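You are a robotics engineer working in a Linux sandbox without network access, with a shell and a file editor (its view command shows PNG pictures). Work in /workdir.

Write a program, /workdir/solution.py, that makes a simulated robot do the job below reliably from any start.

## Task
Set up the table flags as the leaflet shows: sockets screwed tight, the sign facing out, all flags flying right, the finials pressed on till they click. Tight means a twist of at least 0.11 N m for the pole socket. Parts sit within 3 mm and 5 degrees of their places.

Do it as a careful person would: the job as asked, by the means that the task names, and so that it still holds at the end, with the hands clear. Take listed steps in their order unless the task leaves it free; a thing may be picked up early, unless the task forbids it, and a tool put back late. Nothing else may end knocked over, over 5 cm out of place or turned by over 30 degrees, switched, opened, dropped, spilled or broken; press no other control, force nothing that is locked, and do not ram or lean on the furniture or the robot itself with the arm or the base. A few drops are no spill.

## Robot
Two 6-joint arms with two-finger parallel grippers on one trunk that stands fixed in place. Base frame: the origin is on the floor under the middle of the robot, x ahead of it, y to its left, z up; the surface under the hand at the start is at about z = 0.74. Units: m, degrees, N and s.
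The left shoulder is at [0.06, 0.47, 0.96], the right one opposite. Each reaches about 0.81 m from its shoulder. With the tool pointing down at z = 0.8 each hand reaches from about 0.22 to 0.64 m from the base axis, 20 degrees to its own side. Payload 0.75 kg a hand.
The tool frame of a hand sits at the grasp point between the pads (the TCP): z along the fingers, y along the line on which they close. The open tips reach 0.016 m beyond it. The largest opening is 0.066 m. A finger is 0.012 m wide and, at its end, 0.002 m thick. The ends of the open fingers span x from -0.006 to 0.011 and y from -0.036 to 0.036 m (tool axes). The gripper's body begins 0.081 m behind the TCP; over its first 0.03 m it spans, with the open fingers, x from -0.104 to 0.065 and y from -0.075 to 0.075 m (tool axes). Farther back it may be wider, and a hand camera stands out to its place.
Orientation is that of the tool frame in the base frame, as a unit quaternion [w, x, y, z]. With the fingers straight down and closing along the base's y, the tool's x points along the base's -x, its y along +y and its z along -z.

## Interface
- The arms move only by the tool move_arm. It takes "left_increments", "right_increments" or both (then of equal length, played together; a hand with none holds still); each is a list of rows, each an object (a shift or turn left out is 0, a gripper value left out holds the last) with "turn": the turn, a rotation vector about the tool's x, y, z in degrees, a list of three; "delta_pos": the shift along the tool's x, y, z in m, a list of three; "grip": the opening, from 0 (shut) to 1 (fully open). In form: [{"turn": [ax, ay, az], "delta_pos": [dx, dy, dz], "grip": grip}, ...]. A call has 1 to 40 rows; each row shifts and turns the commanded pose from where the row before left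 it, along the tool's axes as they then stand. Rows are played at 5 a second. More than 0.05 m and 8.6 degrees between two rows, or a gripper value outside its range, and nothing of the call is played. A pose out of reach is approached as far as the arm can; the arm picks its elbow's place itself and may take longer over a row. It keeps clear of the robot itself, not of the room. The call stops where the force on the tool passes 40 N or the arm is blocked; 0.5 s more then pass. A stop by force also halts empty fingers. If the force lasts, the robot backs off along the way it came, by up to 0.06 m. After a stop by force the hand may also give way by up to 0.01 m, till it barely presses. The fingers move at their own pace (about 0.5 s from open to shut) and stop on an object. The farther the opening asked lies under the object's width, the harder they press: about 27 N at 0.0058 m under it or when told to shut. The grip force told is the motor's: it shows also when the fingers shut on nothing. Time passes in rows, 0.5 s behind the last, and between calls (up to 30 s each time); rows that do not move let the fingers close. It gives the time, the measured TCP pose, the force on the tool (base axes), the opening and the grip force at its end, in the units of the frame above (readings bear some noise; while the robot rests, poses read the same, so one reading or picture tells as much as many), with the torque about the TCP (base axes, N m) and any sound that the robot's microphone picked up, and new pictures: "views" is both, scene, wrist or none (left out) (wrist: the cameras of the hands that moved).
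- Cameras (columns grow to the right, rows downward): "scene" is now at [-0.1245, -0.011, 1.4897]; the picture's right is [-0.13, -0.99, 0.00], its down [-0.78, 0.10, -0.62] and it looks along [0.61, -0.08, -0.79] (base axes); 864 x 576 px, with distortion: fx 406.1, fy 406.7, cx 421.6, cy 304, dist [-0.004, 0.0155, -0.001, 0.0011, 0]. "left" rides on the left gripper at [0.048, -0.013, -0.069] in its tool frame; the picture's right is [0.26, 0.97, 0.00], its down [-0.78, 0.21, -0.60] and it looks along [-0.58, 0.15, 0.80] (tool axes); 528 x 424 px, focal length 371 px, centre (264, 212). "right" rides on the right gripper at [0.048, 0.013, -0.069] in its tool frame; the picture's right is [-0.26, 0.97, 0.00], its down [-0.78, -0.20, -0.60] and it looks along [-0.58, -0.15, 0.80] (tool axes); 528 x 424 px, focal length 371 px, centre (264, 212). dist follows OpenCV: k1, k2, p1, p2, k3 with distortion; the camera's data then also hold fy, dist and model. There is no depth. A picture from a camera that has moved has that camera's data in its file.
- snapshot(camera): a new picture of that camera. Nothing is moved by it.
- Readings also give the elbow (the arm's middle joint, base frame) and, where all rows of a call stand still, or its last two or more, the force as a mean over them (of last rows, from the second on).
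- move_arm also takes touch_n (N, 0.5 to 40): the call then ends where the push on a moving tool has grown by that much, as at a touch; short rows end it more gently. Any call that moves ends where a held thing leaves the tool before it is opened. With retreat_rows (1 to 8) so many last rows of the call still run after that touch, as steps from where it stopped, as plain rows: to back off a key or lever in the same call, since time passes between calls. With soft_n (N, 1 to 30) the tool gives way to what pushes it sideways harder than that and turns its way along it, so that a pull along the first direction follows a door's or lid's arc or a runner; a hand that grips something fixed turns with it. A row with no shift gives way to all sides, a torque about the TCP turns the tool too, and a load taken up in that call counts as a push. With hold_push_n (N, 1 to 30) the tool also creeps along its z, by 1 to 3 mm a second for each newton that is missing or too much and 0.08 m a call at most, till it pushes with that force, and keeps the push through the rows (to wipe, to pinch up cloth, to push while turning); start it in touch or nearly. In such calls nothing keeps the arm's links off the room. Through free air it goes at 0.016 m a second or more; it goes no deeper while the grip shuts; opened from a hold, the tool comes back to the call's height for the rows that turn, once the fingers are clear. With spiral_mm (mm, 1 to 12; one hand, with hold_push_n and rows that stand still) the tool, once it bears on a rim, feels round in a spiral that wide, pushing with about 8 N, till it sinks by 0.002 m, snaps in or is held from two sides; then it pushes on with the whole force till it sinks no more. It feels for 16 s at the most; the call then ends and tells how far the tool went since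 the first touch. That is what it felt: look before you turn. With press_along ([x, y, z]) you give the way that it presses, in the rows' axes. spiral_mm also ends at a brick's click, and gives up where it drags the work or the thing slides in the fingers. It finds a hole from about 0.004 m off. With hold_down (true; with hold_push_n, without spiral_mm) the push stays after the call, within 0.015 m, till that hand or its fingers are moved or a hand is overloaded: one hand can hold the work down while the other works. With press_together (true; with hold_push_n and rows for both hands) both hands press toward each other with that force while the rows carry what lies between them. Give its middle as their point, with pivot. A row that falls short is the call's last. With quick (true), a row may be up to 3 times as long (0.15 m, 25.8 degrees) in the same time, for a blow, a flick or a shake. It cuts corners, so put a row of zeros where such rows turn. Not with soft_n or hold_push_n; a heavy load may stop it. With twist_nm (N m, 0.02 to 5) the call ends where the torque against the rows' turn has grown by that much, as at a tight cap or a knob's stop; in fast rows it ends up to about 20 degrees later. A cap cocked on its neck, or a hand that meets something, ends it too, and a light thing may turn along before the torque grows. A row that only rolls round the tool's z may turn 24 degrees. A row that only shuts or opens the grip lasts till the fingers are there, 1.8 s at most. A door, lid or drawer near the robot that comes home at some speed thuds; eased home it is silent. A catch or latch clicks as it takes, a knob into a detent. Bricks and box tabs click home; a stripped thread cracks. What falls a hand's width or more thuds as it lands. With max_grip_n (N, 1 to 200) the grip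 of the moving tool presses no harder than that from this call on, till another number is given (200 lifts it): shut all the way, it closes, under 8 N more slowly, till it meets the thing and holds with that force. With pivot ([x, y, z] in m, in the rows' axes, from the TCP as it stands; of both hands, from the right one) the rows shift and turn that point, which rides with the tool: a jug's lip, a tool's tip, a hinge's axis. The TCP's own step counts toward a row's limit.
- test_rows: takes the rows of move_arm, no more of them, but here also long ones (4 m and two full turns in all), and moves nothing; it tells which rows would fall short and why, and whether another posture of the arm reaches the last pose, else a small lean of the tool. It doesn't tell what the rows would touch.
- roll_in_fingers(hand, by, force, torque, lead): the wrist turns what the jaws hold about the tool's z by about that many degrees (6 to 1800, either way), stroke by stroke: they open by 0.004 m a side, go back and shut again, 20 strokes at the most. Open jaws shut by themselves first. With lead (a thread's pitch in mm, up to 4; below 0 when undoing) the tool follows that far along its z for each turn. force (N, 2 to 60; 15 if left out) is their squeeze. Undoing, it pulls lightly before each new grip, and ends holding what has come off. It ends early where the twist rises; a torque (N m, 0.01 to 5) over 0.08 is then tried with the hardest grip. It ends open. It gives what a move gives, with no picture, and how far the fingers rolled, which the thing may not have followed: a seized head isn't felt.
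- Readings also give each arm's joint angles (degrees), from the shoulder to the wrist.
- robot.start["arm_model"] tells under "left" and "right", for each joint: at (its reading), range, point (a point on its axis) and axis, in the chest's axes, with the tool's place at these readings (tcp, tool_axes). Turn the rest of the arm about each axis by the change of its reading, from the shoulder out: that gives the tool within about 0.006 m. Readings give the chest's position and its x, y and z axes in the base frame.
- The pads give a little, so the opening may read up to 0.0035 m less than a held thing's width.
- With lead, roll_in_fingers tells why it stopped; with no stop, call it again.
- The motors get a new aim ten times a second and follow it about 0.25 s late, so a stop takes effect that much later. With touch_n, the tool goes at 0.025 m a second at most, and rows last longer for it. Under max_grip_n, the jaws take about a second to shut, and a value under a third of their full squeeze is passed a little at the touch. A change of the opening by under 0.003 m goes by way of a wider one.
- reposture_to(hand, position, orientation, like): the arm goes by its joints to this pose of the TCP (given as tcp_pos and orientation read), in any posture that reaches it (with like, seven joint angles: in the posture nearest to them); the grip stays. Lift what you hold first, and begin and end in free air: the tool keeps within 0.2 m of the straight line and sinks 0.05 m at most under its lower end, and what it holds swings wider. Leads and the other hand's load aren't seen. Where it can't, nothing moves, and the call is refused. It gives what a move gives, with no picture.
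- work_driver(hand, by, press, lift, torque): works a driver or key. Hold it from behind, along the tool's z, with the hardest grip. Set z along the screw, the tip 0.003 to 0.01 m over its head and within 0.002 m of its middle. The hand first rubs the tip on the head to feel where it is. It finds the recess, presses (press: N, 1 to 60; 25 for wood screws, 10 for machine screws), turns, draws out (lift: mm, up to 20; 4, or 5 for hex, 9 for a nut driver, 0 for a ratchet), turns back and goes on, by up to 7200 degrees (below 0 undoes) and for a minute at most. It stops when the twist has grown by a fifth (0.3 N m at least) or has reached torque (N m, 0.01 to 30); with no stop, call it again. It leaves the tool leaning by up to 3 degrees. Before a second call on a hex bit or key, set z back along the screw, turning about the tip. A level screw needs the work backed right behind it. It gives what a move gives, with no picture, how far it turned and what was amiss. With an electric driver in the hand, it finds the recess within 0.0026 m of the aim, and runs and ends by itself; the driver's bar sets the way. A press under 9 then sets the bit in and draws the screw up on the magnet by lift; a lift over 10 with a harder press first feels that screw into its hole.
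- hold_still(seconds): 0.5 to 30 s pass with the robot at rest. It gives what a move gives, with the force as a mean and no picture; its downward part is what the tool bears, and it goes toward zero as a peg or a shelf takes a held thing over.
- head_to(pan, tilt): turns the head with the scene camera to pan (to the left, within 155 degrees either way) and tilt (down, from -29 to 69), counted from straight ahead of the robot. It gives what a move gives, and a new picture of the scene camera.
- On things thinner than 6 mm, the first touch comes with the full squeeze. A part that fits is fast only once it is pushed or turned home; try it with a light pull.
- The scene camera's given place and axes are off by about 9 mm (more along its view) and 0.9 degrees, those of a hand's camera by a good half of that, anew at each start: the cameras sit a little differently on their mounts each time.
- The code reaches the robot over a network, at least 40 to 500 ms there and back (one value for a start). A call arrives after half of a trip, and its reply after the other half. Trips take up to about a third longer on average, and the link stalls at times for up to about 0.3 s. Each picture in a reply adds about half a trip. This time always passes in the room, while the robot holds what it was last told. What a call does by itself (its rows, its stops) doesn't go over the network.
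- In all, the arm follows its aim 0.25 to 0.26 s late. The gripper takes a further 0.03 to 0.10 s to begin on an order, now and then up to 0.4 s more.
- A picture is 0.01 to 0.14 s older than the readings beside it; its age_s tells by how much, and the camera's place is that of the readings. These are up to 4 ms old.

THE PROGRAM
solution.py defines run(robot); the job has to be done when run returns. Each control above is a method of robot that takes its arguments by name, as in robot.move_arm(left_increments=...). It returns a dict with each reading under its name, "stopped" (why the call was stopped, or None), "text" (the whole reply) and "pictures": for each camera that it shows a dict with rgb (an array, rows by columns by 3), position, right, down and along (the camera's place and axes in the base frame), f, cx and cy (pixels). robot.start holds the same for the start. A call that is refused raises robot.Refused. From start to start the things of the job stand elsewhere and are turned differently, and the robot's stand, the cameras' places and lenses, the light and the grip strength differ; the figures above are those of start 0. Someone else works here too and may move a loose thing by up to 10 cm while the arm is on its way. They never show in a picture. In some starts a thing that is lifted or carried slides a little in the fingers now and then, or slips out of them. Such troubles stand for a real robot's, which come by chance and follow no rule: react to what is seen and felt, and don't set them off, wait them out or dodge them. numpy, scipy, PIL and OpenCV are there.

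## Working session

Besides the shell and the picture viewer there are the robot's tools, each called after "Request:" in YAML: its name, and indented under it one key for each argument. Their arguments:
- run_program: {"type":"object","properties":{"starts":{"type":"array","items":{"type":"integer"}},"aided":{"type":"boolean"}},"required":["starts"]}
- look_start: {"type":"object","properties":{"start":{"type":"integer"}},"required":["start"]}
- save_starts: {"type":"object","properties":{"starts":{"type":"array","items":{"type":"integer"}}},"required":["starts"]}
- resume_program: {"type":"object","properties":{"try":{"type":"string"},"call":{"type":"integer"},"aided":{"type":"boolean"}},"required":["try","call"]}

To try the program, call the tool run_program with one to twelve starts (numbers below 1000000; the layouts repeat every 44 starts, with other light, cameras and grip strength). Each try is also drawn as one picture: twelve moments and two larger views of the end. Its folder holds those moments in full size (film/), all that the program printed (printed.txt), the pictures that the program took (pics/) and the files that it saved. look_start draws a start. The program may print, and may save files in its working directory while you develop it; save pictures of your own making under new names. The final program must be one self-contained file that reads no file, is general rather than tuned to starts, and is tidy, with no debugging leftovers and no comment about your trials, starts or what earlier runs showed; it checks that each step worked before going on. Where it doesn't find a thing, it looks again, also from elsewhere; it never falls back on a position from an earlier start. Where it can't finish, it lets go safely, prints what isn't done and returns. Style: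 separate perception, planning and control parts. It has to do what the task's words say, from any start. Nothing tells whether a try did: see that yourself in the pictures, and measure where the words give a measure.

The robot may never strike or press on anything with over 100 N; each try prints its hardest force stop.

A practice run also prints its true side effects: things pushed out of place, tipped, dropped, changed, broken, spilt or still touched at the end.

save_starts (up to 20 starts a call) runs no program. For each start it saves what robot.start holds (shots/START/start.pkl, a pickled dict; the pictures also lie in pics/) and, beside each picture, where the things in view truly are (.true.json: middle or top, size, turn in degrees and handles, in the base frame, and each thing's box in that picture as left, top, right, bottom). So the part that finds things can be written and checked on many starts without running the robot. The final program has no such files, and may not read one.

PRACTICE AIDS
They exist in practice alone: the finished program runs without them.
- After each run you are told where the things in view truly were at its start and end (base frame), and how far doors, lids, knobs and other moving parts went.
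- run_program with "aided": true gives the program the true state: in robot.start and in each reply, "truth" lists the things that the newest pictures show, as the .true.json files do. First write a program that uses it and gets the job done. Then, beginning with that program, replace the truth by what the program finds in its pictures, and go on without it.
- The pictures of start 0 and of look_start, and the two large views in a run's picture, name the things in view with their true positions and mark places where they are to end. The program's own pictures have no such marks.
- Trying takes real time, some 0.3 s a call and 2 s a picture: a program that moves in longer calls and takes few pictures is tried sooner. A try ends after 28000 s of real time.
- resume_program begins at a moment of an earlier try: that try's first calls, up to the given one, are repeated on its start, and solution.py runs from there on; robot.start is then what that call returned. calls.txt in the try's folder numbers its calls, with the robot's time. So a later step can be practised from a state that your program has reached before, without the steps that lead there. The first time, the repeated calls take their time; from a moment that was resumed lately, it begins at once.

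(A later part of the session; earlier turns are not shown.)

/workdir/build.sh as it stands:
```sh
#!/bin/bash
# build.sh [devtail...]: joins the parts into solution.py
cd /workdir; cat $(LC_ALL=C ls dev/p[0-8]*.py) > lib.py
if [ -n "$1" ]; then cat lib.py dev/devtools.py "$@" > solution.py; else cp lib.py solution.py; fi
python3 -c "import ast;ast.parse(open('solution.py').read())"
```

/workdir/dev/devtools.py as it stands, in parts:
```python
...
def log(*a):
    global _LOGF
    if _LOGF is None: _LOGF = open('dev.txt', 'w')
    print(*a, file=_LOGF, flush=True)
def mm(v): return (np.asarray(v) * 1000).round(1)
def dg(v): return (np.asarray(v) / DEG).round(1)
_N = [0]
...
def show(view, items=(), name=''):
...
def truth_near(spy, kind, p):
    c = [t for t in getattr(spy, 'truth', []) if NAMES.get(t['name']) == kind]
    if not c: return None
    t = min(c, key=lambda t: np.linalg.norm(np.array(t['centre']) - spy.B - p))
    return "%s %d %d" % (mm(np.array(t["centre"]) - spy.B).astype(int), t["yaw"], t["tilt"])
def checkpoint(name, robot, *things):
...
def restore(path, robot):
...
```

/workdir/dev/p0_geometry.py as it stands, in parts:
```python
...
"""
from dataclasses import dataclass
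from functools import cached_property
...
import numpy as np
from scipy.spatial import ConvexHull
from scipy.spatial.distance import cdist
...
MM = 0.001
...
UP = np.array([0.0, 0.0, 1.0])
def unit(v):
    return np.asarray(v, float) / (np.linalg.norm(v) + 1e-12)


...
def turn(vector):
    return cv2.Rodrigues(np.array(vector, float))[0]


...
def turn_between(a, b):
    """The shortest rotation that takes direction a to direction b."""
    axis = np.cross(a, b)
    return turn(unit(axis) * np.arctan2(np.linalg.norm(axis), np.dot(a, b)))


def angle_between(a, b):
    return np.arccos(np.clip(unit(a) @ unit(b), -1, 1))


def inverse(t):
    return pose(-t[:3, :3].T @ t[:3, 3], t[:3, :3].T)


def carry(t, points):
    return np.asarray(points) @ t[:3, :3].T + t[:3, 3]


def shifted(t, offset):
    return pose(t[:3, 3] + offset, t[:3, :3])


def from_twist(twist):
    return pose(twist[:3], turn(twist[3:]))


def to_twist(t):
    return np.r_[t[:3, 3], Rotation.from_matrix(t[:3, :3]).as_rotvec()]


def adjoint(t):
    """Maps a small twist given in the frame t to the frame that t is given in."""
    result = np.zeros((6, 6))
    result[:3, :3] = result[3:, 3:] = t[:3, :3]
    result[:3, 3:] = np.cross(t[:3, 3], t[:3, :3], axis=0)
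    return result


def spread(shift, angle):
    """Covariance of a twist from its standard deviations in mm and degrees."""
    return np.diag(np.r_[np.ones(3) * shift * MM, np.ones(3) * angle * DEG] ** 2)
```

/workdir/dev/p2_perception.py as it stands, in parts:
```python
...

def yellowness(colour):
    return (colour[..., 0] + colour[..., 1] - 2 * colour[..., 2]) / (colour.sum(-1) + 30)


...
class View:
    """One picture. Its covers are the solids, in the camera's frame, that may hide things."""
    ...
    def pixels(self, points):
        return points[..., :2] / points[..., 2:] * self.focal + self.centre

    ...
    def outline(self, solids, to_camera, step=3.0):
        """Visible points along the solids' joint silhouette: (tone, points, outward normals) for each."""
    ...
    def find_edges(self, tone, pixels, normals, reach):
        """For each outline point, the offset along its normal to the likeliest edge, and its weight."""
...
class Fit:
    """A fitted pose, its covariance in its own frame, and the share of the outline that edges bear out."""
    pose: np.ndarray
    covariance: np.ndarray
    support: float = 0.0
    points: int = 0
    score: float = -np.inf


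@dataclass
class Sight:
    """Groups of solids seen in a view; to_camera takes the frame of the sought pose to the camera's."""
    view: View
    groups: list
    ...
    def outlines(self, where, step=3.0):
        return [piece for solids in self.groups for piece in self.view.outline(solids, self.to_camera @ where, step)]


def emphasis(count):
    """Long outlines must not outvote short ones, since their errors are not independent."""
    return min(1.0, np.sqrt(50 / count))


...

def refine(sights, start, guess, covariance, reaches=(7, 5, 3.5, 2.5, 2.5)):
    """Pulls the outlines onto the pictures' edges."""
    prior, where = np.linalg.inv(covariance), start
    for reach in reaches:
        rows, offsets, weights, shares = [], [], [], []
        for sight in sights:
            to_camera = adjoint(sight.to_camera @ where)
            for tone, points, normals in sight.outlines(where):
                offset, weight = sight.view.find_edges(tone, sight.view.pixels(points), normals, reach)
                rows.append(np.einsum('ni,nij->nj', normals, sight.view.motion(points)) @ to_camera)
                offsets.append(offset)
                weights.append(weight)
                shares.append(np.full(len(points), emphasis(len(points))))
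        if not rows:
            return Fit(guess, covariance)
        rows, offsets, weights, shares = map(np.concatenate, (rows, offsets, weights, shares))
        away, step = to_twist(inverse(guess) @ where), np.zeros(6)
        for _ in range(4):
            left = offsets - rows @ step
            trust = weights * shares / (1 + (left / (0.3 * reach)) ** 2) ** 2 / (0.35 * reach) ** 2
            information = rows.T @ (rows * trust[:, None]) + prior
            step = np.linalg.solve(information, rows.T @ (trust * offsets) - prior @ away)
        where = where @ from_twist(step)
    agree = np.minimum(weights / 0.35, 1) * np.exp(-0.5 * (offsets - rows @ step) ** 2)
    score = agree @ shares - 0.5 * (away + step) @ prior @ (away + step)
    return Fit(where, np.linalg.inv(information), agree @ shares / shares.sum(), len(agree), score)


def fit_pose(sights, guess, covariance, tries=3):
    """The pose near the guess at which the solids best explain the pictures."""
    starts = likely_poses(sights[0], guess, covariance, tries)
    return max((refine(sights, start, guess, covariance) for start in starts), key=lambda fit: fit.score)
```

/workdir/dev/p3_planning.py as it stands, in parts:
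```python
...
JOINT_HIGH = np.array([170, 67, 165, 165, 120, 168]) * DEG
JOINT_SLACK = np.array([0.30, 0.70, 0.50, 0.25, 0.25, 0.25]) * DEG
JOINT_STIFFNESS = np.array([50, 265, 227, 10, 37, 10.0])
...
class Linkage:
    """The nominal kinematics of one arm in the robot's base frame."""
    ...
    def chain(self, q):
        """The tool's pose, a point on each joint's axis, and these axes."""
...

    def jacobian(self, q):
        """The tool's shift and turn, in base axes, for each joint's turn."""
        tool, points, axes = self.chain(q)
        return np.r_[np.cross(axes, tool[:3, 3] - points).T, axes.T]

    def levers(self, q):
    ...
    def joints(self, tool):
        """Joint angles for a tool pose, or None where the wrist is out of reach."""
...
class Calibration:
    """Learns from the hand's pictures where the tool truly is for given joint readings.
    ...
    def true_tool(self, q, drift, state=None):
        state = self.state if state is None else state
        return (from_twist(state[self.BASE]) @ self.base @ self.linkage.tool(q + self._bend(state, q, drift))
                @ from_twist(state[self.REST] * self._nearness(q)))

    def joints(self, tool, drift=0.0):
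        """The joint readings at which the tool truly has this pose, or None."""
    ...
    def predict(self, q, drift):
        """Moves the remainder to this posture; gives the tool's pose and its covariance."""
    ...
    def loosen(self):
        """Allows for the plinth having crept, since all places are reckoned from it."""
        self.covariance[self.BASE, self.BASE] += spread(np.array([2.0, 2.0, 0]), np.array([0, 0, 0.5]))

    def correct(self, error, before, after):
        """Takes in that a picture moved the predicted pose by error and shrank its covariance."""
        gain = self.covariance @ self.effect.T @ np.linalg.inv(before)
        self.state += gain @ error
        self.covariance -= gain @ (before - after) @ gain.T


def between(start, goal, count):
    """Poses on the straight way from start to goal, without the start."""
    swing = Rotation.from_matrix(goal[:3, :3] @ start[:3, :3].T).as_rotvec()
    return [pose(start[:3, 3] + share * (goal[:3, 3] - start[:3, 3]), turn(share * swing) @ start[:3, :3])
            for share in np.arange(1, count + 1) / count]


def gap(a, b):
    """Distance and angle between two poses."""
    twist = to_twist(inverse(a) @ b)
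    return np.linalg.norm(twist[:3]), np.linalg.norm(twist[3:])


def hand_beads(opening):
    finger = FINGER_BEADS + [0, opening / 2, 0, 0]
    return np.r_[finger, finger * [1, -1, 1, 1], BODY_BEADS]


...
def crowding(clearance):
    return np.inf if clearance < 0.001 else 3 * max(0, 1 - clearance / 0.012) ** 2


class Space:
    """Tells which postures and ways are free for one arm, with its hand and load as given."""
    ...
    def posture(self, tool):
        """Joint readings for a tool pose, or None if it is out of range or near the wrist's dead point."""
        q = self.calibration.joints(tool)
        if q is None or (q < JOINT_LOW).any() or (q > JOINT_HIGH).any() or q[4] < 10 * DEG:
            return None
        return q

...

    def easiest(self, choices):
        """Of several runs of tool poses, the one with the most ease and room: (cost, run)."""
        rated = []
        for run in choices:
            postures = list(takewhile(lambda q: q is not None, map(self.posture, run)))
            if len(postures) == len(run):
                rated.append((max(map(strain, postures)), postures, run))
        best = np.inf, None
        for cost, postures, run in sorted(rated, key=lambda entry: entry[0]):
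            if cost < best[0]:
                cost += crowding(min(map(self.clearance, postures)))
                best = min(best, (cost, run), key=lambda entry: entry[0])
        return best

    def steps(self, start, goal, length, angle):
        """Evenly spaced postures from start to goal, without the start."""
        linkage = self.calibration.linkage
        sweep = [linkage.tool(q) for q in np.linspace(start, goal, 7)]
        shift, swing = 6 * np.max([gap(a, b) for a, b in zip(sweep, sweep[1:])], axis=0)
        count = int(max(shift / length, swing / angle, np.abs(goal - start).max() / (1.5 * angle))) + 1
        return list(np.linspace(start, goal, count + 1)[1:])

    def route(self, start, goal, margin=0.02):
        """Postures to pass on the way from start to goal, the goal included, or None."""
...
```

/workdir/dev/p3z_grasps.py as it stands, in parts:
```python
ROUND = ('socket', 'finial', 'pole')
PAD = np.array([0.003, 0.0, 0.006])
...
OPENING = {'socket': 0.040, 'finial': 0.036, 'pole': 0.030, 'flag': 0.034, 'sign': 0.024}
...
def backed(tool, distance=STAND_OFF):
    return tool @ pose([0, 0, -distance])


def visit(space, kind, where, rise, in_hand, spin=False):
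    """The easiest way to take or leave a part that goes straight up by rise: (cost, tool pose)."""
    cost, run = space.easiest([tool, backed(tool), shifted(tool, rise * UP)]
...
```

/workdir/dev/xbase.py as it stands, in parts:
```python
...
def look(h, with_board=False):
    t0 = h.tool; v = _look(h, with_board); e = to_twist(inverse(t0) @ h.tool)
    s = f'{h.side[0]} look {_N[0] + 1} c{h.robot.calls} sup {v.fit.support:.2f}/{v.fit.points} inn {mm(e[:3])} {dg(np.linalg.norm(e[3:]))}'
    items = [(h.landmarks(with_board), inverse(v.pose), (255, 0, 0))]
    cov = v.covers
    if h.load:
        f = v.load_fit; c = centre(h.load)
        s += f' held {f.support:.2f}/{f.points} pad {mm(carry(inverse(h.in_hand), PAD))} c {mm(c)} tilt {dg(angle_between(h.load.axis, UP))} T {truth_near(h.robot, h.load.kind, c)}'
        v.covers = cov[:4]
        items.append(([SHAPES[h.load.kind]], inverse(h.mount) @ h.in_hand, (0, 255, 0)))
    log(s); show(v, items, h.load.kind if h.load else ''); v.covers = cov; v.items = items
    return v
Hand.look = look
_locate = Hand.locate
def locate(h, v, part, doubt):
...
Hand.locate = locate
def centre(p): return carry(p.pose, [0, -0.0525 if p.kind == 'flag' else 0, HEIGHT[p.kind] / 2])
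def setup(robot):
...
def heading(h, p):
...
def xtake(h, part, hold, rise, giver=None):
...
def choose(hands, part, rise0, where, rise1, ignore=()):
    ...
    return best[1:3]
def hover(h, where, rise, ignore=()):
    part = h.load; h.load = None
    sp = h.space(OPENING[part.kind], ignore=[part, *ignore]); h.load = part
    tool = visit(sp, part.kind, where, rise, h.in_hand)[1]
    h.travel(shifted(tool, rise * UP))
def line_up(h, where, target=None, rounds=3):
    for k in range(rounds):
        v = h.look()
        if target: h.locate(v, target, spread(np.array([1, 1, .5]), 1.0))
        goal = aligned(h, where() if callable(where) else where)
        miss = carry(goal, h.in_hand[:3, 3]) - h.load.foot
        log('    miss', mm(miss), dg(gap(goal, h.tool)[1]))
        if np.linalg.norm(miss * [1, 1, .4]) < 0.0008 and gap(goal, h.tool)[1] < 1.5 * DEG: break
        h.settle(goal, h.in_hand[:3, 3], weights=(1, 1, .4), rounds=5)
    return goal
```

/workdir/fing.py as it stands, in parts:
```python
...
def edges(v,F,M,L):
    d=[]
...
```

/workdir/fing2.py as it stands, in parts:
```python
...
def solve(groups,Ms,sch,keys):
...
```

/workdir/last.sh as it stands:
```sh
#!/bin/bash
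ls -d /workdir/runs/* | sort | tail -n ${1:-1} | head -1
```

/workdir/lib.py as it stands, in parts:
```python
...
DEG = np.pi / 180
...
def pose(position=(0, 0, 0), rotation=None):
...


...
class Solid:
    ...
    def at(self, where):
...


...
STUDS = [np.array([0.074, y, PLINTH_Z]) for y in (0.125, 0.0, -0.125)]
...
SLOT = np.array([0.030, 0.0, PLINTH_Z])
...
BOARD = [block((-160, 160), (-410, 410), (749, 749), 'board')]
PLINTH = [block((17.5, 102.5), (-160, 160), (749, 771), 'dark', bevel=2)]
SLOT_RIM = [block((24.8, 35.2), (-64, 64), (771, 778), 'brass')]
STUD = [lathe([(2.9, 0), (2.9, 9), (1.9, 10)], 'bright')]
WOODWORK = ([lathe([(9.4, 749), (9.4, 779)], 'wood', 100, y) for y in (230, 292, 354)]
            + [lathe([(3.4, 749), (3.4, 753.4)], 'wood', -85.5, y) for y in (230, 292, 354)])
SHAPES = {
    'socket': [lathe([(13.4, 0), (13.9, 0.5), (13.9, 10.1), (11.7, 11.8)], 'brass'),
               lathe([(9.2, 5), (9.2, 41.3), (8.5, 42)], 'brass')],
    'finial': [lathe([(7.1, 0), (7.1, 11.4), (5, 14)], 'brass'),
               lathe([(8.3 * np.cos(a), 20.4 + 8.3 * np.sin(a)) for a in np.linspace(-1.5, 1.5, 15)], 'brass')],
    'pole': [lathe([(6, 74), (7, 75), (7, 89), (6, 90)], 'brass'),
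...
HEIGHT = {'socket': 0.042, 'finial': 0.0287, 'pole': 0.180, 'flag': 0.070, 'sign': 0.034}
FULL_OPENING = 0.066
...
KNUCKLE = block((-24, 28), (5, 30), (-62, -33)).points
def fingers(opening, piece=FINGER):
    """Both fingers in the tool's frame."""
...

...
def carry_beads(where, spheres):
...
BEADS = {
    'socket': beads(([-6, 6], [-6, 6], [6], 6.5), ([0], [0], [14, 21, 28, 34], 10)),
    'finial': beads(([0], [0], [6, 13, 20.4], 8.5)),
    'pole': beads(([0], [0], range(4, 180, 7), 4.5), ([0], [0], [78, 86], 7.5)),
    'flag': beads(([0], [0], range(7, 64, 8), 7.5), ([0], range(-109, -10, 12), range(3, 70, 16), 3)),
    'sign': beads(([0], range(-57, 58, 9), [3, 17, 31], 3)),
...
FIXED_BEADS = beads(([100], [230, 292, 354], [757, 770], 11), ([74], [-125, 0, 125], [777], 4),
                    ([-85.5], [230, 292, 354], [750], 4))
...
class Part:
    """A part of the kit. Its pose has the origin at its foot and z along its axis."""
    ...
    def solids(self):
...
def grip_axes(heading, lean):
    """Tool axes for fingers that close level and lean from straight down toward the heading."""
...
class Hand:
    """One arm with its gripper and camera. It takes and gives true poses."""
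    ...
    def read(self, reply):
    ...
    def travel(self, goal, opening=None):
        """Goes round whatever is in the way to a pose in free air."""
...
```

```bash
cd /workdir && cat > dev/x6.py <<'EOF'
def run(robot):
    L, R = (Hand(robot, s, pose([-.45, 0, 0]), []) for s in ('left', 'right'))
    L.other, R.other = R, L
    L.travel(pose([-.1, .15, 1.05], grip_axes(-.6, 0)))
    def seq(name, row, n):
        out = []
        for k in range(n):
            L.read(robot.move_arm(left_increments=row if isinstance(row, list) else [row])); out.append(L.q / DEG)
        out = np.array(out); out -= out[0]
        log(name)
        for j in range(6): log('  q%d' % j, ' '.join('%d' % round(100 * v) for v in out[:, j]))
    seq('tiny', {'delta_pos': [0, 1e-6, 0]}, 10)
    seq('roll .05', {'turn': [0, 0, .05]}, 25)
    seq('y .3mm', {'delta_pos': [0, .0003, 0]}, 30)
    seq('there and back', [{'delta_pos': [0, -.01, 0]}, {'delta_pos': [0, .01, 0]}], 10)
    seq('there and slowly back', [{'delta_pos': [0, -.01, 0]}] + [{'delta_pos': [0, .001, 0]}] * 10, 8)
EOF
./build.sh dev/x6.py
```

```text
(no output)
```

Request:
run_program:
  starts: [10]
  aided: true

```text
start 10: the program ran to its end; ended at 89 s after 84 calls; force stops 0; side effects: none; picture: runs/019_start10/film.png
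truly, at the start (base frame, m): flag pole middle [0.438, 0.23, 0.839], turned -90.0 degrees; teal flag middle [0.288, -0.317, 0.784], turned -90.0 degrees; flag pole middle [0.438, 0.292, 0.839], turned -90.0 degrees; orange flag middle [0.438, -0.317, 0.784], turned -90.0 degrees; flag pole middle [0.438, 0.354, 0.839], turned -90.0 degrees; purple flag middle [0.363, -0.317, 0.784], turned -90.0 degrees; welcome sign middle [0.253, -0.08, 0.766], turned -90.0 degrees; pole socket middle [0.309, 0.194, 0.77], turned 95.0 degrees; ball finial middle [0.225, 0.253, 0.763], turned 40.0 degrees; pole socket middle [0.39, 0.323, 0.77], turned 72.0 degrees; ball finial middle [0.217, 0.309, 0.763], turned 5.0 degrees; pole socket middle [0.379, 0.398, 0.77], turned 121.0 degrees; ball finial middle [0.289, 0.346, 0.763], turned -107.0 degrees; flag board middle [0.338, 0.0, 0.759], turned -90.0 degrees; flag plinth middle [0.398, 0.0, 0.765], turned -90.0 degrees; flag leaflet middle [0.659, -0.048, 0.873], turned -101.0 degrees
truly, at the end (base frame, m): flag pole middle [0.438, 0.23, 0.839], turned -90.0 degrees; teal flag middle [0.288, -0.317, 0.784], turned -90.0 degrees; flag pole middle [0.438, 0.292, 0.839], turned -90.0 degrees; orange flag middle [0.438, -0.317, 0.784], turned -90.0 degrees; flag pole middle [0.438, 0.354, 0.839], turned -90.0 degrees; purple flag middle [0.363, -0.317, 0.784], turned -90.0 degrees; welcome sign middle [0.253, -0.08, 0.766], turned -90.0 degrees; pole socket middle [0.309, 0.194, 0.77], turned 95.0 degrees; ball finial middle [0.225, 0.253, 0.763], turned 40.0 degrees; pole socket middle [0.39, 0.323, 0.77], turned 72.0 degrees; ball finial middle [0.217, 0.309, 0.763], turned 5.0 degrees; pole socket middle [0.379, 0.398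, 0.77], turned 121.0 degrees; ball finial middle [0.289, 0.346, 0.763], turned -107.0 degrees; flag board middle [0.338, 0.0, 0.759], turned -90.0 degrees; flag plinth middle [0.398, 0.0, 0.765], turned -90.0 degrees; flag leaflet middle [0.659, -0.048, 0.873], turned -101.0 degrees
```

```bash
cd /workdir; cat $(./last.sh)/dev.txt
```

```text
tiny
  q0 0 -1 -1 -1 -1 0 0 1 2 2
  q1 0 0 0 1 1 1 0 3 2 2
  q2 0 -1 -4 -7 -10 -11 -12 -17 -19 -19
  q3 0 0 0 0 0 0 0 1 1 1
  q4 0 -1 -3 1 0 -1 -1 1 0 0
  q5 0 0 0 0 0 0 0 0 0 0
roll .05
  q0 0 0 -2 -1 -2 -2 -2 -1 2 3 3 3 4 3 3 3 2 2 2 2 1 1 1 2 1
  q1 0 3 1 3 3 5 5 2 5 7 7 9 11 11 12 12 12 12 12 12 14 16 16 17 17
  q2 0 -8 -21 -27 -29 -34 -35 -33 -53 -57 -59 -61 -65 -67 -68 -70 -71 -71 -71 -71 -71 -75 -75 -76 -77
  q3 0 0 -1 -1 -1 -1 -1 20 -9 -9 -9 -9 -8 -8 -9 11 11 11 11 11 11 11 11 11 10
  q4 0 20 27 31 29 32 31 25 52 54 52 50 53 51 50 29 28 28 28 28 27 31 31 45 44
  q5 0 0 0 0 -10 -10 -10 -90 -90 -90 -90 -90 -90 -90 -90 -120 -120 -120 -120 -120 -120 -120 -120 -150 -150
y .3mm
  q0 0 1 0 0 -1 -1 -2 -2 -2 -3 -4 -6 -8 -21 -22 -22 -24 -34 -35 -37 -49 -49 -50 -53 -70 -71 -72 -74 -77 -92
  q1 0 1 1 1 1 1 2 2 2 3 3 4 4 3 3 3 4 3 3 3 2 2 1 2 -1 0 -2 -3 -2 1
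  q2 0 -1 -2 -2 -1 0 -1 -1 0 0 1 3 3 5 5 5 6 7 7 7 7 8 10 11 14 16 20 21 23 22
  q3 0 0 0 0 0 0 -1 -1 -1 -1 -2 -3 1 -1 -1 -1 -2 -2 -3 1 0 0 0 -1 0 -1 -1 -2 2 -1
  q4 0 -1 -2 -2 -1 -1 -2 -2 -1 -2 -1 0 0 -6 -5 -5 -5 -4 -4 -4 -4 -13 -10 -10 -16 -15 -19 -17 -16 -19
  q5 0 0 0 -10 -10 -20 -20 -20 -30 -30 -30 -30 -30 -50 -50 -50 -50 -60 -60 -60 -80 -80 -80 -90 -100 -100 -110 -110 -110 -120
there and back
  q0 0 -11 -6 -11 2 -1 -14 -7 -11 -3
  q1 0 -3 -4 -4 0 -2 -1 -6 -4 -5
  q2 0 1 2 2 -1 3 -2 6 7 12
  q3 0 0 -3 -1 1 0 8 7 10 9
  q4 0 3 14 24 9 3 -11 -20 -10 5
  q5 0 -10 -10 -10 0 0 -10 -10 -10 -10
there and slowly back
  q0 0 -1 -7 2 3 -1 0 -8
  q1 0 3 3 2 0 3 2 3
  q2 0 -19 -22 -19 -18 -20 -19 -20
  q3 0 0 2 1 1 -1 0 1
  q4 0 9 6 0 -8 -2 -10 -12
  q5 0 -10 -10 0 0 0 0 -10
```

```bash
cd /workdir
python3 - <<'EOF'
s=open('dev/p2_perception.py').read()
a=s.index("def refine("); b=s.index("def fit_pose(")
s=s[:a]+'''def refine(sights, start, guess, covariance, reaches=(7, 5, 3.5, 2.5, 2.5)):
    """Pulls the outlines onto the pictures' edges. A seventh unknown is how far blur swells an outline."""
    prior, where = block_diag(np.linalg.inv(covariance), 1 / EDGE_BIAS ** 2), start
    for reach in reaches:
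        rows, offsets, weights, shares = [], [], [], []
        for sight in sights:
            to_camera = adjoint(sight.to_camera @ where)
            for tone, points, normals in sight.outlines(where):
                offset, weight = sight.view.find_edges(tone, sight.view.pixels(points), normals, reach)
                motion = np.einsum('ni,nij->nj', normals, sight.view.motion(points)) @ to_camera
                rows.append(np.c_[motion, np.ones(len(points))])
                offsets.append(offset)
                weights.append(weight)
                shares.append(np.full(len(points), emphasis(len(points))))
        if not rows:
            return Fit(guess, covariance)
        rows, offsets, weights, shares = map(np.concatenate, (rows, offsets, weights, shares))
        away, step = np.r_[to_twist(inverse(guess) @ where), 0], np.zeros(7)
        for _ in range(4):
            left = offsets - rows @ step
            trust = weights * shares / (1 + (left / (0.3 * reach)) ** 2) ** 2 / (0.35 * reach) ** 2
            information = rows.T @ (rows * trust[:, None]) + prior
            step = np.linalg.solve(information, rows.T @ (trust * offsets) - prior @ away)
        where = where @ from_twist(step[:6])
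    agree = np.minimum(weights / 0.35, 1) * np.exp(-0.5 * (offsets - rows @ step) ** 2)
    score = agree @ shares - 0.5 * (away + step) @ prior @ (away + step)
    return Fit(where, np.linalg.inv(information)[:6, :6], agree @ shares / shares.sum(), len(agree), score)


'''+s[b:]
s=s.replace("def yellowness(colour):","EDGE_BIAS = 0.3\n\n\ndef yellowness(colour):",1)
s=s.replace('''    score: float = -np.inf

''','''    score: float = -np.inf

    @property
    def good(self):
        return self.support > 0.35 and self.points >= 12

''')
open('dev/p2_perception.py','w').write(s)
s=open('dev/p0_geometry.py').read()
s=s.replace("from scipy.spatial import ConvexHull","from scipy.linalg import block_diag\nfrom scipy.spatial import ConvexHull")
s+='''

def seen_from(t, covariance):
    """The covariance of a twist in the frame t, for the frame that t is given in."""
    return adjoint(t) @ covariance @ adjoint(t).T
'''
open('dev/p0_geometry.py','w').write(s)
s=open('dev/p3_planning.py').read()
s=s.replace("JOINT_SLACK = np.array([0.30, 0.70, 0.50, 0.25, 0.25, 0.25]) * DEG","JOINT_SLACK = np.array([0.28, 0.60, 0.43, 0.06, 0.06, 0.06]) * DEG")
s=s.replace('''    def jacobian(self, q):
        """The tool's shift and turn, in base axes, for each joint's turn."""
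        tool, points, axes = self.chain(q)
        return np.r_[np.cross(axes, tool[:3, 3] - points).T, axes.T]
''','''    def jacobian(self, q, point=(0, 0, 0)):
        """The shift of a point on the tool and the tool's turn, in base axes, for each joint's turn."""
        tool, points, axes = self.chain(q)
        return np.r_[np.cross(axes, carry(tool, point) - points).T, axes.T]
''')
s=s.replace('''    def easiest(self, choices):
        """Of several runs of tool poses, the one with the most ease and room: (cost, run)."""
        rated = []
        for run in choices:
            postures = list(takewhile(lambda q: q is not None, map(self.posture, run)))
            if len(postures) == len(run):
                rated.append((max(map(strain, postures)), postures, run))
        best = np.inf, None
        for cost, postures, run in sorted(rated, key=lambda entry: entry[0]):
            if cost < best[0]:
                cost += crowding(min(map(self.clearance, postures)))
''','''    def easiest(self, choices, dislike=lambda run: 0.0, keep=0.0):
        """Of several runs of tool poses, the one with the most ease and room beyond keep: (cost, run)."""
        rated = []
        for run in choices:
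            postures = list(takewhile(lambda q: q is not None, map(self.posture, run)))
            if len(postures) == len(run):
                rated.append((max(map(strain, postures)) + dislike(run), postures, run))
        best = np.inf, None
        for cost, postures, run in sorted(rated, key=lambda entry: entry[0]):
            if cost < best[0]:
                cost += crowding(min(map(self.clearance, postures)) - keep)
''')
open('dev/p3_planning.py','w').write(s)
s=open('dev/p3z_grasps.py').read()
s+='''

def viewpoint(space, mount, spot, across=None):
    """A tool pose whose camera has a clear sight of a spot, if possible at right angles to across."""
    def aimed(heading, lean, distance):
        axes = grip_axes(heading * DEG, lean * DEG)
        ray = axes @ mount[:3, :3] @ unit([0, -0.12, 1])
        return [pose(spot - distance * ray - axes @ mount[:3, 3], axes)]

    def dislike(run):
        line = carry(run[0], mount[:3, 3]) - spot
        distance, ray = np.linalg.norm(line), unit(line)
        sight = spot + np.arange(0.03, distance, 0.008)[:, None] * ray
        blocked = (cdist(sight, space.obstacles[:, :3]) - space.obstacles[:, 3]).min() < 0.005
        skew = 0.0 if across is None else ray @ unit(across * [1, 1, 0])
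        return 5 * blocked + 6 * skew ** 2 + 4 * (ray[2] - 0.3) ** 2 + ((distance - 0.13) / 0.12) ** 2

    choices = (aimed(*entry) for entry in product(range(-100, 101, 10), (10, 25, 40, 55), (0.14, 0.18, 0.23, 0.29)))
    run = space.easiest(choices, dislike, keep=0.012)[1]
    return run and run[0]
'''
open('dev/p3z_grasps.py','w').write(s)
EOF
cat > dev/p4_control.py <<'EOF'


# ======================================================================================
# Control
# ======================================================================================

class Setback(Exception):
    """A step did not work out; the job may try it again."""


class Servo:
    """Moves one soft arm by joint angles, allowing for the friction that holds each joint back."""

    def __init__(self, robot, side):
        self.robot, self.side, self.linkage = robot, side, Linkage(side)
        self.read(robot.start)
        self.command, self.drift = self.q, np.zeros(6)
        self.bands = np.array([-JOINT_SLACK, JOINT_SLACK])

    def read(self, reply):
        self.reply = reply
        w, x, y, z = reply[self.side + '_orientation']
        self.told = pose(reply[self.side + '_tcp_pos'], Rotation.from_quat([x, y, z, w]).as_matrix())
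        angles = np.delete(reply[self.side + '_joint angles'], 2) * DEG
        miss = self.told[:3, 3] - self.linkage.tool(angles)[:3, 3]
        self.q = angles + np.linalg.lstsq(self.linkage.jacobian(angles)[:3], miss, rcond=0.05)[0]
        self.opening = reply[self.side + '_opening']
        self.force = np.array(reply[self.side + '_ft_force'])

    def rows_to(self, aims):
        """The rows that take the command through these joint aims."""
        rows, last = [], self.linkage.tool(self.command)
        for aim in map(self.linkage.tool, aims):
            shift, swing = gap(last, aim)
            for now in between(last, aim, int(max(shift / 0.048, swing / (8.4 * DEG))) + 1):
                step = to_twist(inverse(last) @ now)
                rows.append({'delta_pos': step[:3].tolist(), 'turn': (step[3:] / DEG).tolist()})
                last = now
        return rows

    def play(self, aims=(), opening=None, **options):
        """Sets the opening, if one is given, then goes through the aims. False if the robot stopped it."""
        rows = [] if opening is None else [{'grip': float(np.clip(opening / FULL_OPENING, 0, 1))}]
        rows = rows + self.rows_to(aims) or [{}]
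        before = self.q
        self.command = aims[-1] if len(aims) else self.command
        for first in range(0, len(rows), 40):
            self.read(self.robot.move_arm(**{self.side + '_increments': rows[first:first + 40]}, **options))
            if 'now the measured one' in self.reply['text']:
                self.command = self.q
            if self.reply['stopped']:
                break
        self.drift = np.clip(self.drift + (self.q - before) / (0.4 * DEG), -1, 1)
        return not self.reply['stopped']

    def follow(self, path, bend=0.0, free=True, **options):
        """Goes through joint readings. bend is what a push takes; in free air the friction is learned."""
        lead, way = np.clip(self.command - self.q, *self.bands), np.zeros(6)
        aims, last = [], self.q
        for q in path:
            way = np.where(np.abs(q - last) > 0.01 * DEG, np.sign(q - last), way)
            lead = np.select([way < 0, way > 0], self.bands, lead)
            aims.append(q + lead + bend)
            last = q
        if not self.play(aims, **options):
            return False
        if free:
            short = np.clip(last - self.q, -0.5 * DEG, 0.5 * DEG) * (way != 0)
            self.bands += short * np.where([way < 0, way > 0], [0.6] * 3 + [0.35] * 3, 0.35)
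            middle, half = self.bands.mean(0), np.diff(self.bands, axis=0)[0] / 2
            self.bands = middle + np.outer([-1, 1], np.clip(half, 0.6 * JOINT_SLACK, 1.6 * JOINT_SLACK))
        return True


class Hand(Servo):
    """One arm with its gripper and camera. It takes and gives true poses."""

    def __init__(self, robot, side, base, parts):
        super().__init__(robot, side)
        self.calibration, self.parts = Calibration(self.linkage, base), parts
        self.mount = inverse(self.told) @ View(robot.start['pictures'][side]).told
        self.other, self.load, self.in_hand = None, None, None

    @property
    def tool(self):
        return self.calibration.true_tool(self.q, self.drift)

    @property
    def held(self):
        return self.tool @ self.in_hand

    def play(self, aims=(), opening=None, **options):
        done = super().play(aims, opening, **options)
        if self.load:
            self.load.pose = self.held
        return done

    def spheres(self, tool=None):
        """The room that this arm takes, now or with the tool at a given pose."""
        q = self.q if tool is None else self.calibration.joints(tool)
        return Space(self.calibration, hand_beads(self.opening), None).spheres(q)

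    def space(self, opening=None, ignore=(), loaded=False, also=()):
        """The free space for this hand, bare or with its load."""
        moving = hand_beads(self.opening if opening is None else opening)
        if loaded and self.load:
            moving = np.r_[moving, carry_beads(self.in_hand, BEADS[self.load.kind])]
        obstacles = [carry_beads(part.pose, BEADS[part.kind]) for part in self.parts
                     if part is not self.load and part not in ignore]
        if self.other not in ignore:
            obstacles.append(self.other.spheres())
        return Space(self.calibration, moving, np.concatenate([FIXED_BEADS, *obstacles, *also]))

    # ---- moving ----

    def postures(self, tools):
        """Joint readings for a run of tool poses."""
        path, drift, last = [], self.drift, self.q
        for tool in tools:
            q = self.calibration.joints(tool, drift)
            if q is None or np.abs(q - last).max() > 40 * DEG:
                raise Setback(f'the {self.side} arm cannot follow a straight way')
            drift = np.clip(drift + (q - last) / (0.4 * DEG), -1, 1)
            path.append(q)
            last = q
        return path

    def slide(self, goal, step=0.012, **options):
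        """Moves the tool on a straight line."""
        shift, swing = gap(self.tool, goal)
        count = int(max(shift / step, swing / (6 * DEG))) + 1
        return self.follow(self.postures(between(self.tool, goal, count)), **options)

    def nudge(self, goal, point, push=0.0, **options):
        """One small move that puts a point of the tool over its place, and may push it down.

        The big joints stick and land coarsely, so small errors are left to the wrist.
        """
        tool, effect = self.tool, self.linkage.jacobian(self.q, point)
        error = np.r_[carry(goal, point) - carry(tool, point), to_twist(goal @ inverse(tool))[3:]]
        care = 1 / np.array([0.25 * MM, 0.25 * MM, 1.5 * MM, 0.7 * DEG, 0.7 * DEG, 0.7 * DEG])
        used = np.ones(6, bool)
        for _ in range(2):
            rows = effect * used * care[:, None]
            step = np.linalg.solve(rows.T @ rows + np.eye(6) / (4 * DEG) ** 2, rows.T @ (error * care))
            used = np.abs(step) >= np.array([0.15, 0.18, 0.22, 0, 0, 0]) * DEG
        count = int(np.linalg.norm(error[:3]) / 0.004) + 1
        path = list(np.linspace(self.q, self.q + step, count + 1)[1:])
        return self.follow(path, bend=-push * effect[2] / JOINT_STIFFNESS, **options)

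    def settle(self, goal, point=PAD, tolerance=0.001, rounds=4):
        """Corrects the tool's pose till a point that rides with it is over its place."""
        for _ in range(rounds):
            miss = carry(goal, point) - carry(self.tool, point)
            if np.hypot(*miss[:2]) < tolerance and abs(miss[2]) < 0.002 and gap(self.tool, goal)[1] < 1.5 * DEG:
                return
            self.nudge(goal, point)

    def travel(self, goal, opening=None):
        """Goes round whatever is in the way to a pose in free air."""
        space = self.space(max(self.opening, opening or 0), loaded=True)
        target = space.posture(goal)
        way = None if target is None else space.route(self.q, target) or space.route(self.q, target, margin=0.006)
        if way is None:
            raise Setback(f'the {self.side} hand has no free way')
        for q in way:
            if not self.follow(space.steps(self.q, q, 0.03, 7.5 * DEG), opening=opening):
                raise Setback(f'the {self.side} hand was stopped on its way: {self.reply["stopped"]}')
            opening = None

    def grip(self, opening, force=200):
        self.play(opening=opening, max_grip_n=force)

    # ---- looking ----

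    def finger_solids(self):
        return fingers(self.opening) + fingers(self.opening, KNUCKLE)

    def picture(self):
        """A picture from the hand at rest, with the fingers of both hands as its covers."""
        self.play(views='wrist')
        view = View(self.reply['pictures'][self.side])
        view.pose = self.tool @ self.mount
        view.covers = ([solid.at(inverse(self.mount)) for solid in self.finger_solids()]
                       + [solid.at(inverse(view.pose) @ self.other.tool) for solid in self.other.finger_solids()])
        return view

    def find_mount(self):
        """Measures the camera's place on the hand from the fingers in its pictures."""
        sights = []
        for opening in (0.046, FULL_OPENING):
            self.grip(opening)
            view = self.picture()
            view.covers = []
            sights.insert(0, Sight(view, [[finger] for finger in fingers(self.opening)], inverse(self.mount)))
        fit = fit_pose(sights, np.eye(4), seen_from(self.mount, spread(np.array([3.5, 3.5, 6]), 0.35)), tries=6)
        if fit.support > 0.45:
            self.mount = inverse(fit.pose) @ self.mount
        return fit

    def landmarks(self, with_board):
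        groups = [PLINTH, SLOT_RIM] + [part.solids() for part in self.parts if part.fitted and part.kind == 'socket']
        groups += [[STUD[0].at(pose(stud))] for stud in STUDS
                   if not any(np.linalg.norm(part.foot - stud) < 0.03 for part in self.parts)]
        return groups + ([BOARD] + [[solid] for solid in WOODWORK] if with_board else [])

    def look(self, with_board=False):
        """Takes a picture, and measures in it how the load sits and where the hand is by the plinth."""
        view = self.picture()
        if self.load:
            doubt = seen_from(inverse(self.in_hand) @ pose(PAD), spread(np.array([2, 0.8, 2]), np.array([1.5, 3, 1.5])))
            view.load_fit = fit_pose([Sight(view, [SHAPES[self.load.kind]], inverse(self.mount))], self.in_hand, doubt)
            if view.load_fit.good:
                self.in_hand = view.load_fit.pose
            view.covers += [solid.at(inverse(self.mount) @ self.in_hand) for solid in SHAPES[self.load.kind]]
        tool, view.doubt = self.calibration.predict(self.q, self.drift)
        view.fit = fit_pose([Sight(view, self.landmarks(with_board), inverse(self.mount))], inverse(tool),
                            seen_from(tool, view.doubt))
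        if view.fit.support > 0.45 and view.fit.points > 40:
            before, view.doubt = view.doubt, seen_from(inverse(tool), view.fit.covariance)
            self.calibration.correct(to_twist(inverse(tool) @ inverse(view.fit.pose)), before, view.doubt)
        view.pose = self.tool @ self.mount
        if self.load:
            self.load.pose = self.held
        return view

    def find(self, view, kind, guess, doubt):
        """Fits a part near a guessed pose in one of this hand's pictures."""
        doubt = doubt + seen_from(inverse(guess) @ self.tool, view.doubt)
        return fit_pose([Sight(view, [SHAPES[kind]], inverse(view.pose))], guess, doubt)
EOF
cat > dev/p5_skills.py <<'EOF'


WIDTH = {'socket': 0.0184, 'finial': 0.0166, 'pole': 0.008, 'flag': 0.014, 'sign': 0.004}


def take(hand, part, hold, rise, giver=None):
    """Grips a part as planned and lifts it by rise."""
    space = hand.space(OPENING[part.kind], ignore=[part])
    tool = visit(space, part.kind, part.pose, rise, hold.in_hand)[1]
    if tool is None:
        raise Setback(f'the {hand.side} hand cannot reach the {part.kind}')
    on_part, where = inverse(part.pose) @ tool, part.pose
    hand.travel(backed(tool), OPENING[part.kind])
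    for distance, doubt in ((0.018, 4.0), (0.0, 1.0)):
        fit = hand.find(hand.look(), part.kind, where, spread(np.array([doubt, doubt, 1]), 0.3))
        if not fit.good:
            raise Setback(f'the {part.kind} is not where it was')
        where = fit.pose
        hand.slide(backed(where @ on_part, distance))
    hand.settle(where @ on_part)
    hand.grip(0)
    if abs(hand.opening - WIDTH[part.kind]) > 0.0035:
        raise Setback(f'the fingers missed the {part.kind}')
    hand.load, hand.in_hand = part, inverse(hand.tool) @ where
    if giver:
        let_go(giver)
    if rise:
        hand.slide(shifted(where @ on_part, rise * UP), step=0.006)
    hand.look()


def let_go(hand):
    """Opens the fingers and draws them back."""
    part, hand.load = hand.load, None
    hand.grip(OPENING[part.kind])
    hand.slide(backed(hand.tool))


def aligned(hand, where):
    """The tool's pose that has the load at this pose; a round part keeps its own heading."""
    held = hand.held
    if hand.load.kind in ROUND:
        where = pose(where[:3, 3], turn_between(held[:3, 2], where[:3, 2]) @ held[:3, :3])
    return where @ inverse(hand.in_hand)


class Aim:
    """Where a hand must take its load's foot to meet a mouth, as pictures of both have shown it."""

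    def __init__(self, hand, mouth):
        self.hand, self.pose, self.doubt = hand, mouth, spread(2.5, 0.8)

    def refresh(self, held, target):
        """Takes in the fits of the load and of the part that bears the mouth, both from one picture."""
        load, bearer = held.pose, target.pose
        mouth = pose(carry(bearer, [0, 0, target.height]), turn_between(UP, bearer[:3, 2]))
        believed = self.hand.held
        seen = self.pose @ inverse(mouth) @ load
        frame = inverse(pose(load[:3, 3]))
        noise = (seen_from(frame @ load, held.covariance) + seen_from(frame @ bearer, target.covariance)
                 + spread(0.15, 0.3))
        error = np.r_[believed[:3, 3] - seen[:3, 3], np.cross(seen[:3, 2], believed[:3, 2])]
        self.doubt += spread(0.5, 0.2)
        gain = self.doubt @ np.linalg.inv(self.doubt + noise)
        step = gain @ error
        self.pose = pose(self.pose[:3, 3] + step[:3], turn(step[3:] * [1, 1, 0]) @ self.pose[:3, :3])
        self.doubt -= gain @ self.doubt
        return step

    def by_holder(self, target):
        view = self.hand.look()
        fit = self.hand.find(view, target.kind, target.pose, spread(np.array([1.5, 1.5, 0.5]), 0.5))
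        if fit.good and view.load_fit.good:
            fit.height = HEIGHT[target.kind]
            return self.refresh(replace(view.load_fit, pose=self.hand.held), fit)

    def by_watcher(self, target):
        watcher, load = self.hand.other, self.hand.load
        view = watcher.look()
        covers = view.covers
        view.covers = covers + [solid.at(inverse(view.pose)) for solid in load.solids()]
        fit = watcher.find(view, target.kind, target.pose, spread(np.array([1.5, 1.5, 0.5]), 0.5))
        if not fit.good:
            return None
        fit.height, view.covers = HEIGHT[target.kind], covers
        mouth = pose(carry(fit.pose, [0, 0, fit.height]), turn_between(UP, fit.pose[:3, 2]))
        held = watcher.find(view, load.kind, mouth @ inverse(self.pose) @ self.hand.held, spread(2.0, 1.0))
        if held.good:
            return self.refresh(held, fit)


def sink(hand, mouth, depth, force):
    """Lowers the load into a mouth till it stops under a push of force. Gives how deep it went."""
    foot, push = hand.in_hand[:3, 3], 0.0
    level = aligned(hand, mouth)
    for _ in range(40):
        reached = mouth[2, 3] - hand.held[2, 3]
        stride = 0.004 if reached < 0.005 else max(0.004, min(0.025, depth - reached - 0.002))
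        hand.nudge(shifted(level, -(reached + stride) * UP), foot, push, free=reached + stride < -0.002)
        gained = mouth[2, 3] - hand.held[2, 3] - reached
        log('      sink', push, mm(hand.held[:3, 3] - mouth[:3, 3]), hand.force)
        if gained < 0.001 and push >= force or reached + gained > depth + 0.006:
            break
        push = min(push + force / 2, force) if gained < 0.001 else max(push - force / 2, 0) if gained > 0.003 else push
    reached = mouth[2, 3] - hand.held[2, 3]
    hand.follow([hand.q], free=False)
    return reached
EOF
sed -i 's/from dataclasses import dataclass/from dataclasses import dataclass, replace/' dev/p0_geometry.py
python3 - <<'EOF'
s=open('/workdir/dev/xbase.py').read()
a=s.index("_locate = Hand.locate"); b=s.index("def centre(")
s=s[:a]+'''_find = Hand.find
def find(h, v, kind, guess, doubt):
    f = _find(h, v, kind, guess, doubt); p = Part(kind, f.pose); c = centre(p)
    log(f'    find {kind} {f.support:.2f}/{f.points} moved {mm(f.pose[:3, 3] - guess[:3, 3])} c {mm(c)} tilt {dg(angle_between(p.axis, UP))} T {truth_near(h.robot, kind, c)}')
    _N[0] -= 1; cov = v.covers; v.covers = cov[:8]
    v.items = v.items + [([SHAPES[kind]], inverse(v.pose) @ f.pose, (0, 255, 255))]
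    show(v, v.items, h.load.kind if h.load else ''); v.covers = cov
    return f
Hand.find = find
'''+s[b:]
s=s.replace("v.covers = cov[:4]","v.covers = cov[:8]")
a=s.index("def hover(")
s=s[:a]+'''def hover(h, where, rise, ignore=()):
    tool = visit(h.space(OPENING[h.load.kind], ignore=ignore), h.load.kind, where, rise, h.in_hand)[1]
    h.travel(shifted(tool, rise * UP)); return tool
def line_up(h, where, rounds=3):
    for k in range(rounds):
        h.look(); goal = aligned(h, where)
        miss = where[:3, 3] - h.load.foot
        log('    miss', mm(miss), dg(gap(goal, h.tool)[1]))
        if np.linalg.norm(miss * [1, 1, .3]) < 0.0008 and gap(goal, h.tool)[1] < 1.5 * DEG: break
        h.settle(goal, h.in_hand[:3, 3], 0.0006, 5)
def mate(h, target, depth, force, gap_=0.004):
    mouth = pose(target.top); w = h.other
    seated = hover(h, shifted(mouth, -depth * UP), depth + 0.012, ignore=[target, w])
    aim = Aim(h, mouth)
    s = aim.by_holder(target); log('    holder step', None if s is None else (mm(s[:3]), dg(s[3:])))
    vp = viewpoint(w.space(FULL_OPENING, also=[h.spheres(seated)]), w.mount, target.top, h.tool[:3, 2])
    w.travel(vp, FULL_OPENING)
    for k in range(4):
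        n = h.robot.calls
        h.settle(aligned(h, shifted(aim.pose, gap_ * UP)), h.in_hand[:3, 3], 0.0006, 6)
        log('    settled', h.robot.calls - n, mm(h.held[:3, 3] - aim.pose[:3, 3]))
        if k == 0: s = aim.by_holder(target); log('    holder step', None if s is None else (mm(s[:3]), dg(s[3:])))
        s = aim.by_watcher(target); log('    watcher step', None if s is None else (mm(s[:3]), dg(s[3:])), 'sd', mm(np.sqrt(np.diag(aim.doubt))[:3]))
        if np.hypot(*(h.held - aim.pose)[:2, 3]) < 0.0007: break
    d = sink(h, aim.pose, depth, force); log('    depth', mm(d))
    v = w.look(); w.find(v, h.load.kind, h.held, spread(2, 1))
    return d
'''
open('/workdir/dev/xbase.py','w').write(s)
EOF
cat > dev/x5.py <<'EOF'
def run(robot):
    robot, parts, L, R = restore('016_start6/ck_tight0.pkl', robot)
    for h in (L, R): h.calibration.loosen(); h.command = h.q + h.lead; h.bands = np.array([-JOINT_SLACK, JOINT_SLACK])
    L.look(); L.travel(L.home)
    sign = [p for p in parts if p.kind == 'sign'][0]
    h, g = choose([L, R], sign, 0.03, pose(SLOT), 0.03)
    xtake(h, sign, g, 0.03)
    hover(h, pose(SLOT), 0.025)
    line_up(h, pose(SLOT + 0.011 * UP))
    log('depth', sink(h, pose(SLOT + 0.007 * UP), 0.007, 4)); h.look()
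    let_go(h); sign.pose = h.find(h.look(), 'sign', sign.pose, spread(2, 2)).pose; sign.fitted = True
    h.travel(h.home)
    checkpoint('sign', robot, parts, L, R)
    for S in STUDS[:2]:
        pole = min([p for p in parts if p.kind == 'pole' and not p.fitted], key=lambda p: p.foot[1])
        sock = min([p for p in parts if p.kind == 'socket'], key=lambda p: np.linalg.norm(p.foot - S)); sock.pose = pose(S)
        h, g = choose([L], pole, 0.04, pose(S + 0.012 * UP), 0.045)
        xtake(h, pole, g, 0.04)
        d = mate(h, sock, 0.03, 4)
        if d < 0.015: return
        let_go(h); R.find(R.look(), 'pole', pole.pose, spread(2, 1)); pole.fitted = True; pole.pose = pose(S + (0.042 - d) * UP)
        R.travel(R.home)
        checkpoint('pole%d' % (S[1] * 1000), robot, parts, L, R)
    L.travel(L.home)
    checkpoint('poles', robot, parts, L, R); log(dg(L.bands), dg(R.bands))
EOF
./build.sh dev/xbase.py dev/x5.py
```

```text
(no output)
```

Request:
resume_program:
  try: "016_start6"
  call: 386
  aided: true

```text
start 6: the program ran to its end; ended at 756 s after 147 calls; force stops 0; side effects: none; picture: runs/020_start6/film.png
truly, at the start (base frame, m): flag pole middle [0.588, 0.18, 0.839], turned -90.0 degrees; teal flag middle [0.438, -0.367, 0.784], turned -90.0 degrees; flag pole middle [0.588, 0.242, 0.839], turned -90.0 degrees; orange flag middle [0.588, -0.368, 0.784], turned -90.0 degrees; flag pole middle [0.588, 0.304, 0.839], turned -90.0 degrees; purple flag middle [0.513, -0.368, 0.784], turned -90.0 degrees; welcome sign middle [0.403, -0.13, 0.766], turned -90.0 degrees; pole socket middle [0.461, 0.188, 0.77], turned 39.0 degrees; ball finial middle [0.33, 0.169, 0.763], turned 132.0 degrees; pole socket middle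 [0.503, 0.263, 0.77], turned 42.0 degrees; ball finial middle [0.443, 0.232, 0.763], turned -23.0 degrees; pole socket middle [0.519, 0.317, 0.77], turned -113.0 degrees; ball finial middle [0.434, 0.29, 0.763], turned 32.0 degrees; flag board middle [0.488, -0.05, 0.759], turned -90.0 degrees; flag plinth middle [0.548, -0.05, 0.765], turned -90.0 degrees
truly, at the end (base frame, m): flag pole middle [0.559, 0.079, 0.876], turned -112.0 degrees; teal flag middle [0.438, -0.368, 0.784], turned -90.0 degrees; flag pole middle [0.561, -0.046, 0.876], turned -166.0 degrees; orange flag middle [0.588, -0.368, 0.784], turned -90.0 degrees; flag pole middle [0.588, 0.304, 0.839], turned -90.0 degrees; purple flag middle [0.513, -0.368, 0.784], turned -90.0 degrees; welcome sign middle [0.517, -0.046, 0.791], turned -89.0 degrees; pole socket middle [0.559, 0.079, 0.792], turned 51.0 degrees; ball finial middle [0.33, 0.169, 0.763], turned 132.0 degrees; pole socket middle [0.561, -0.046, 0.792], turned -76.0 degrees; ball finial middle [0.443, 0.232, 0.763], turned -23.0 degrees; pole socket middle [0.519, 0.317, 0.77], turned -113.0 degrees; ball finial middle [0.434, 0.29, 0.763], turned 32.0 degrees
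```

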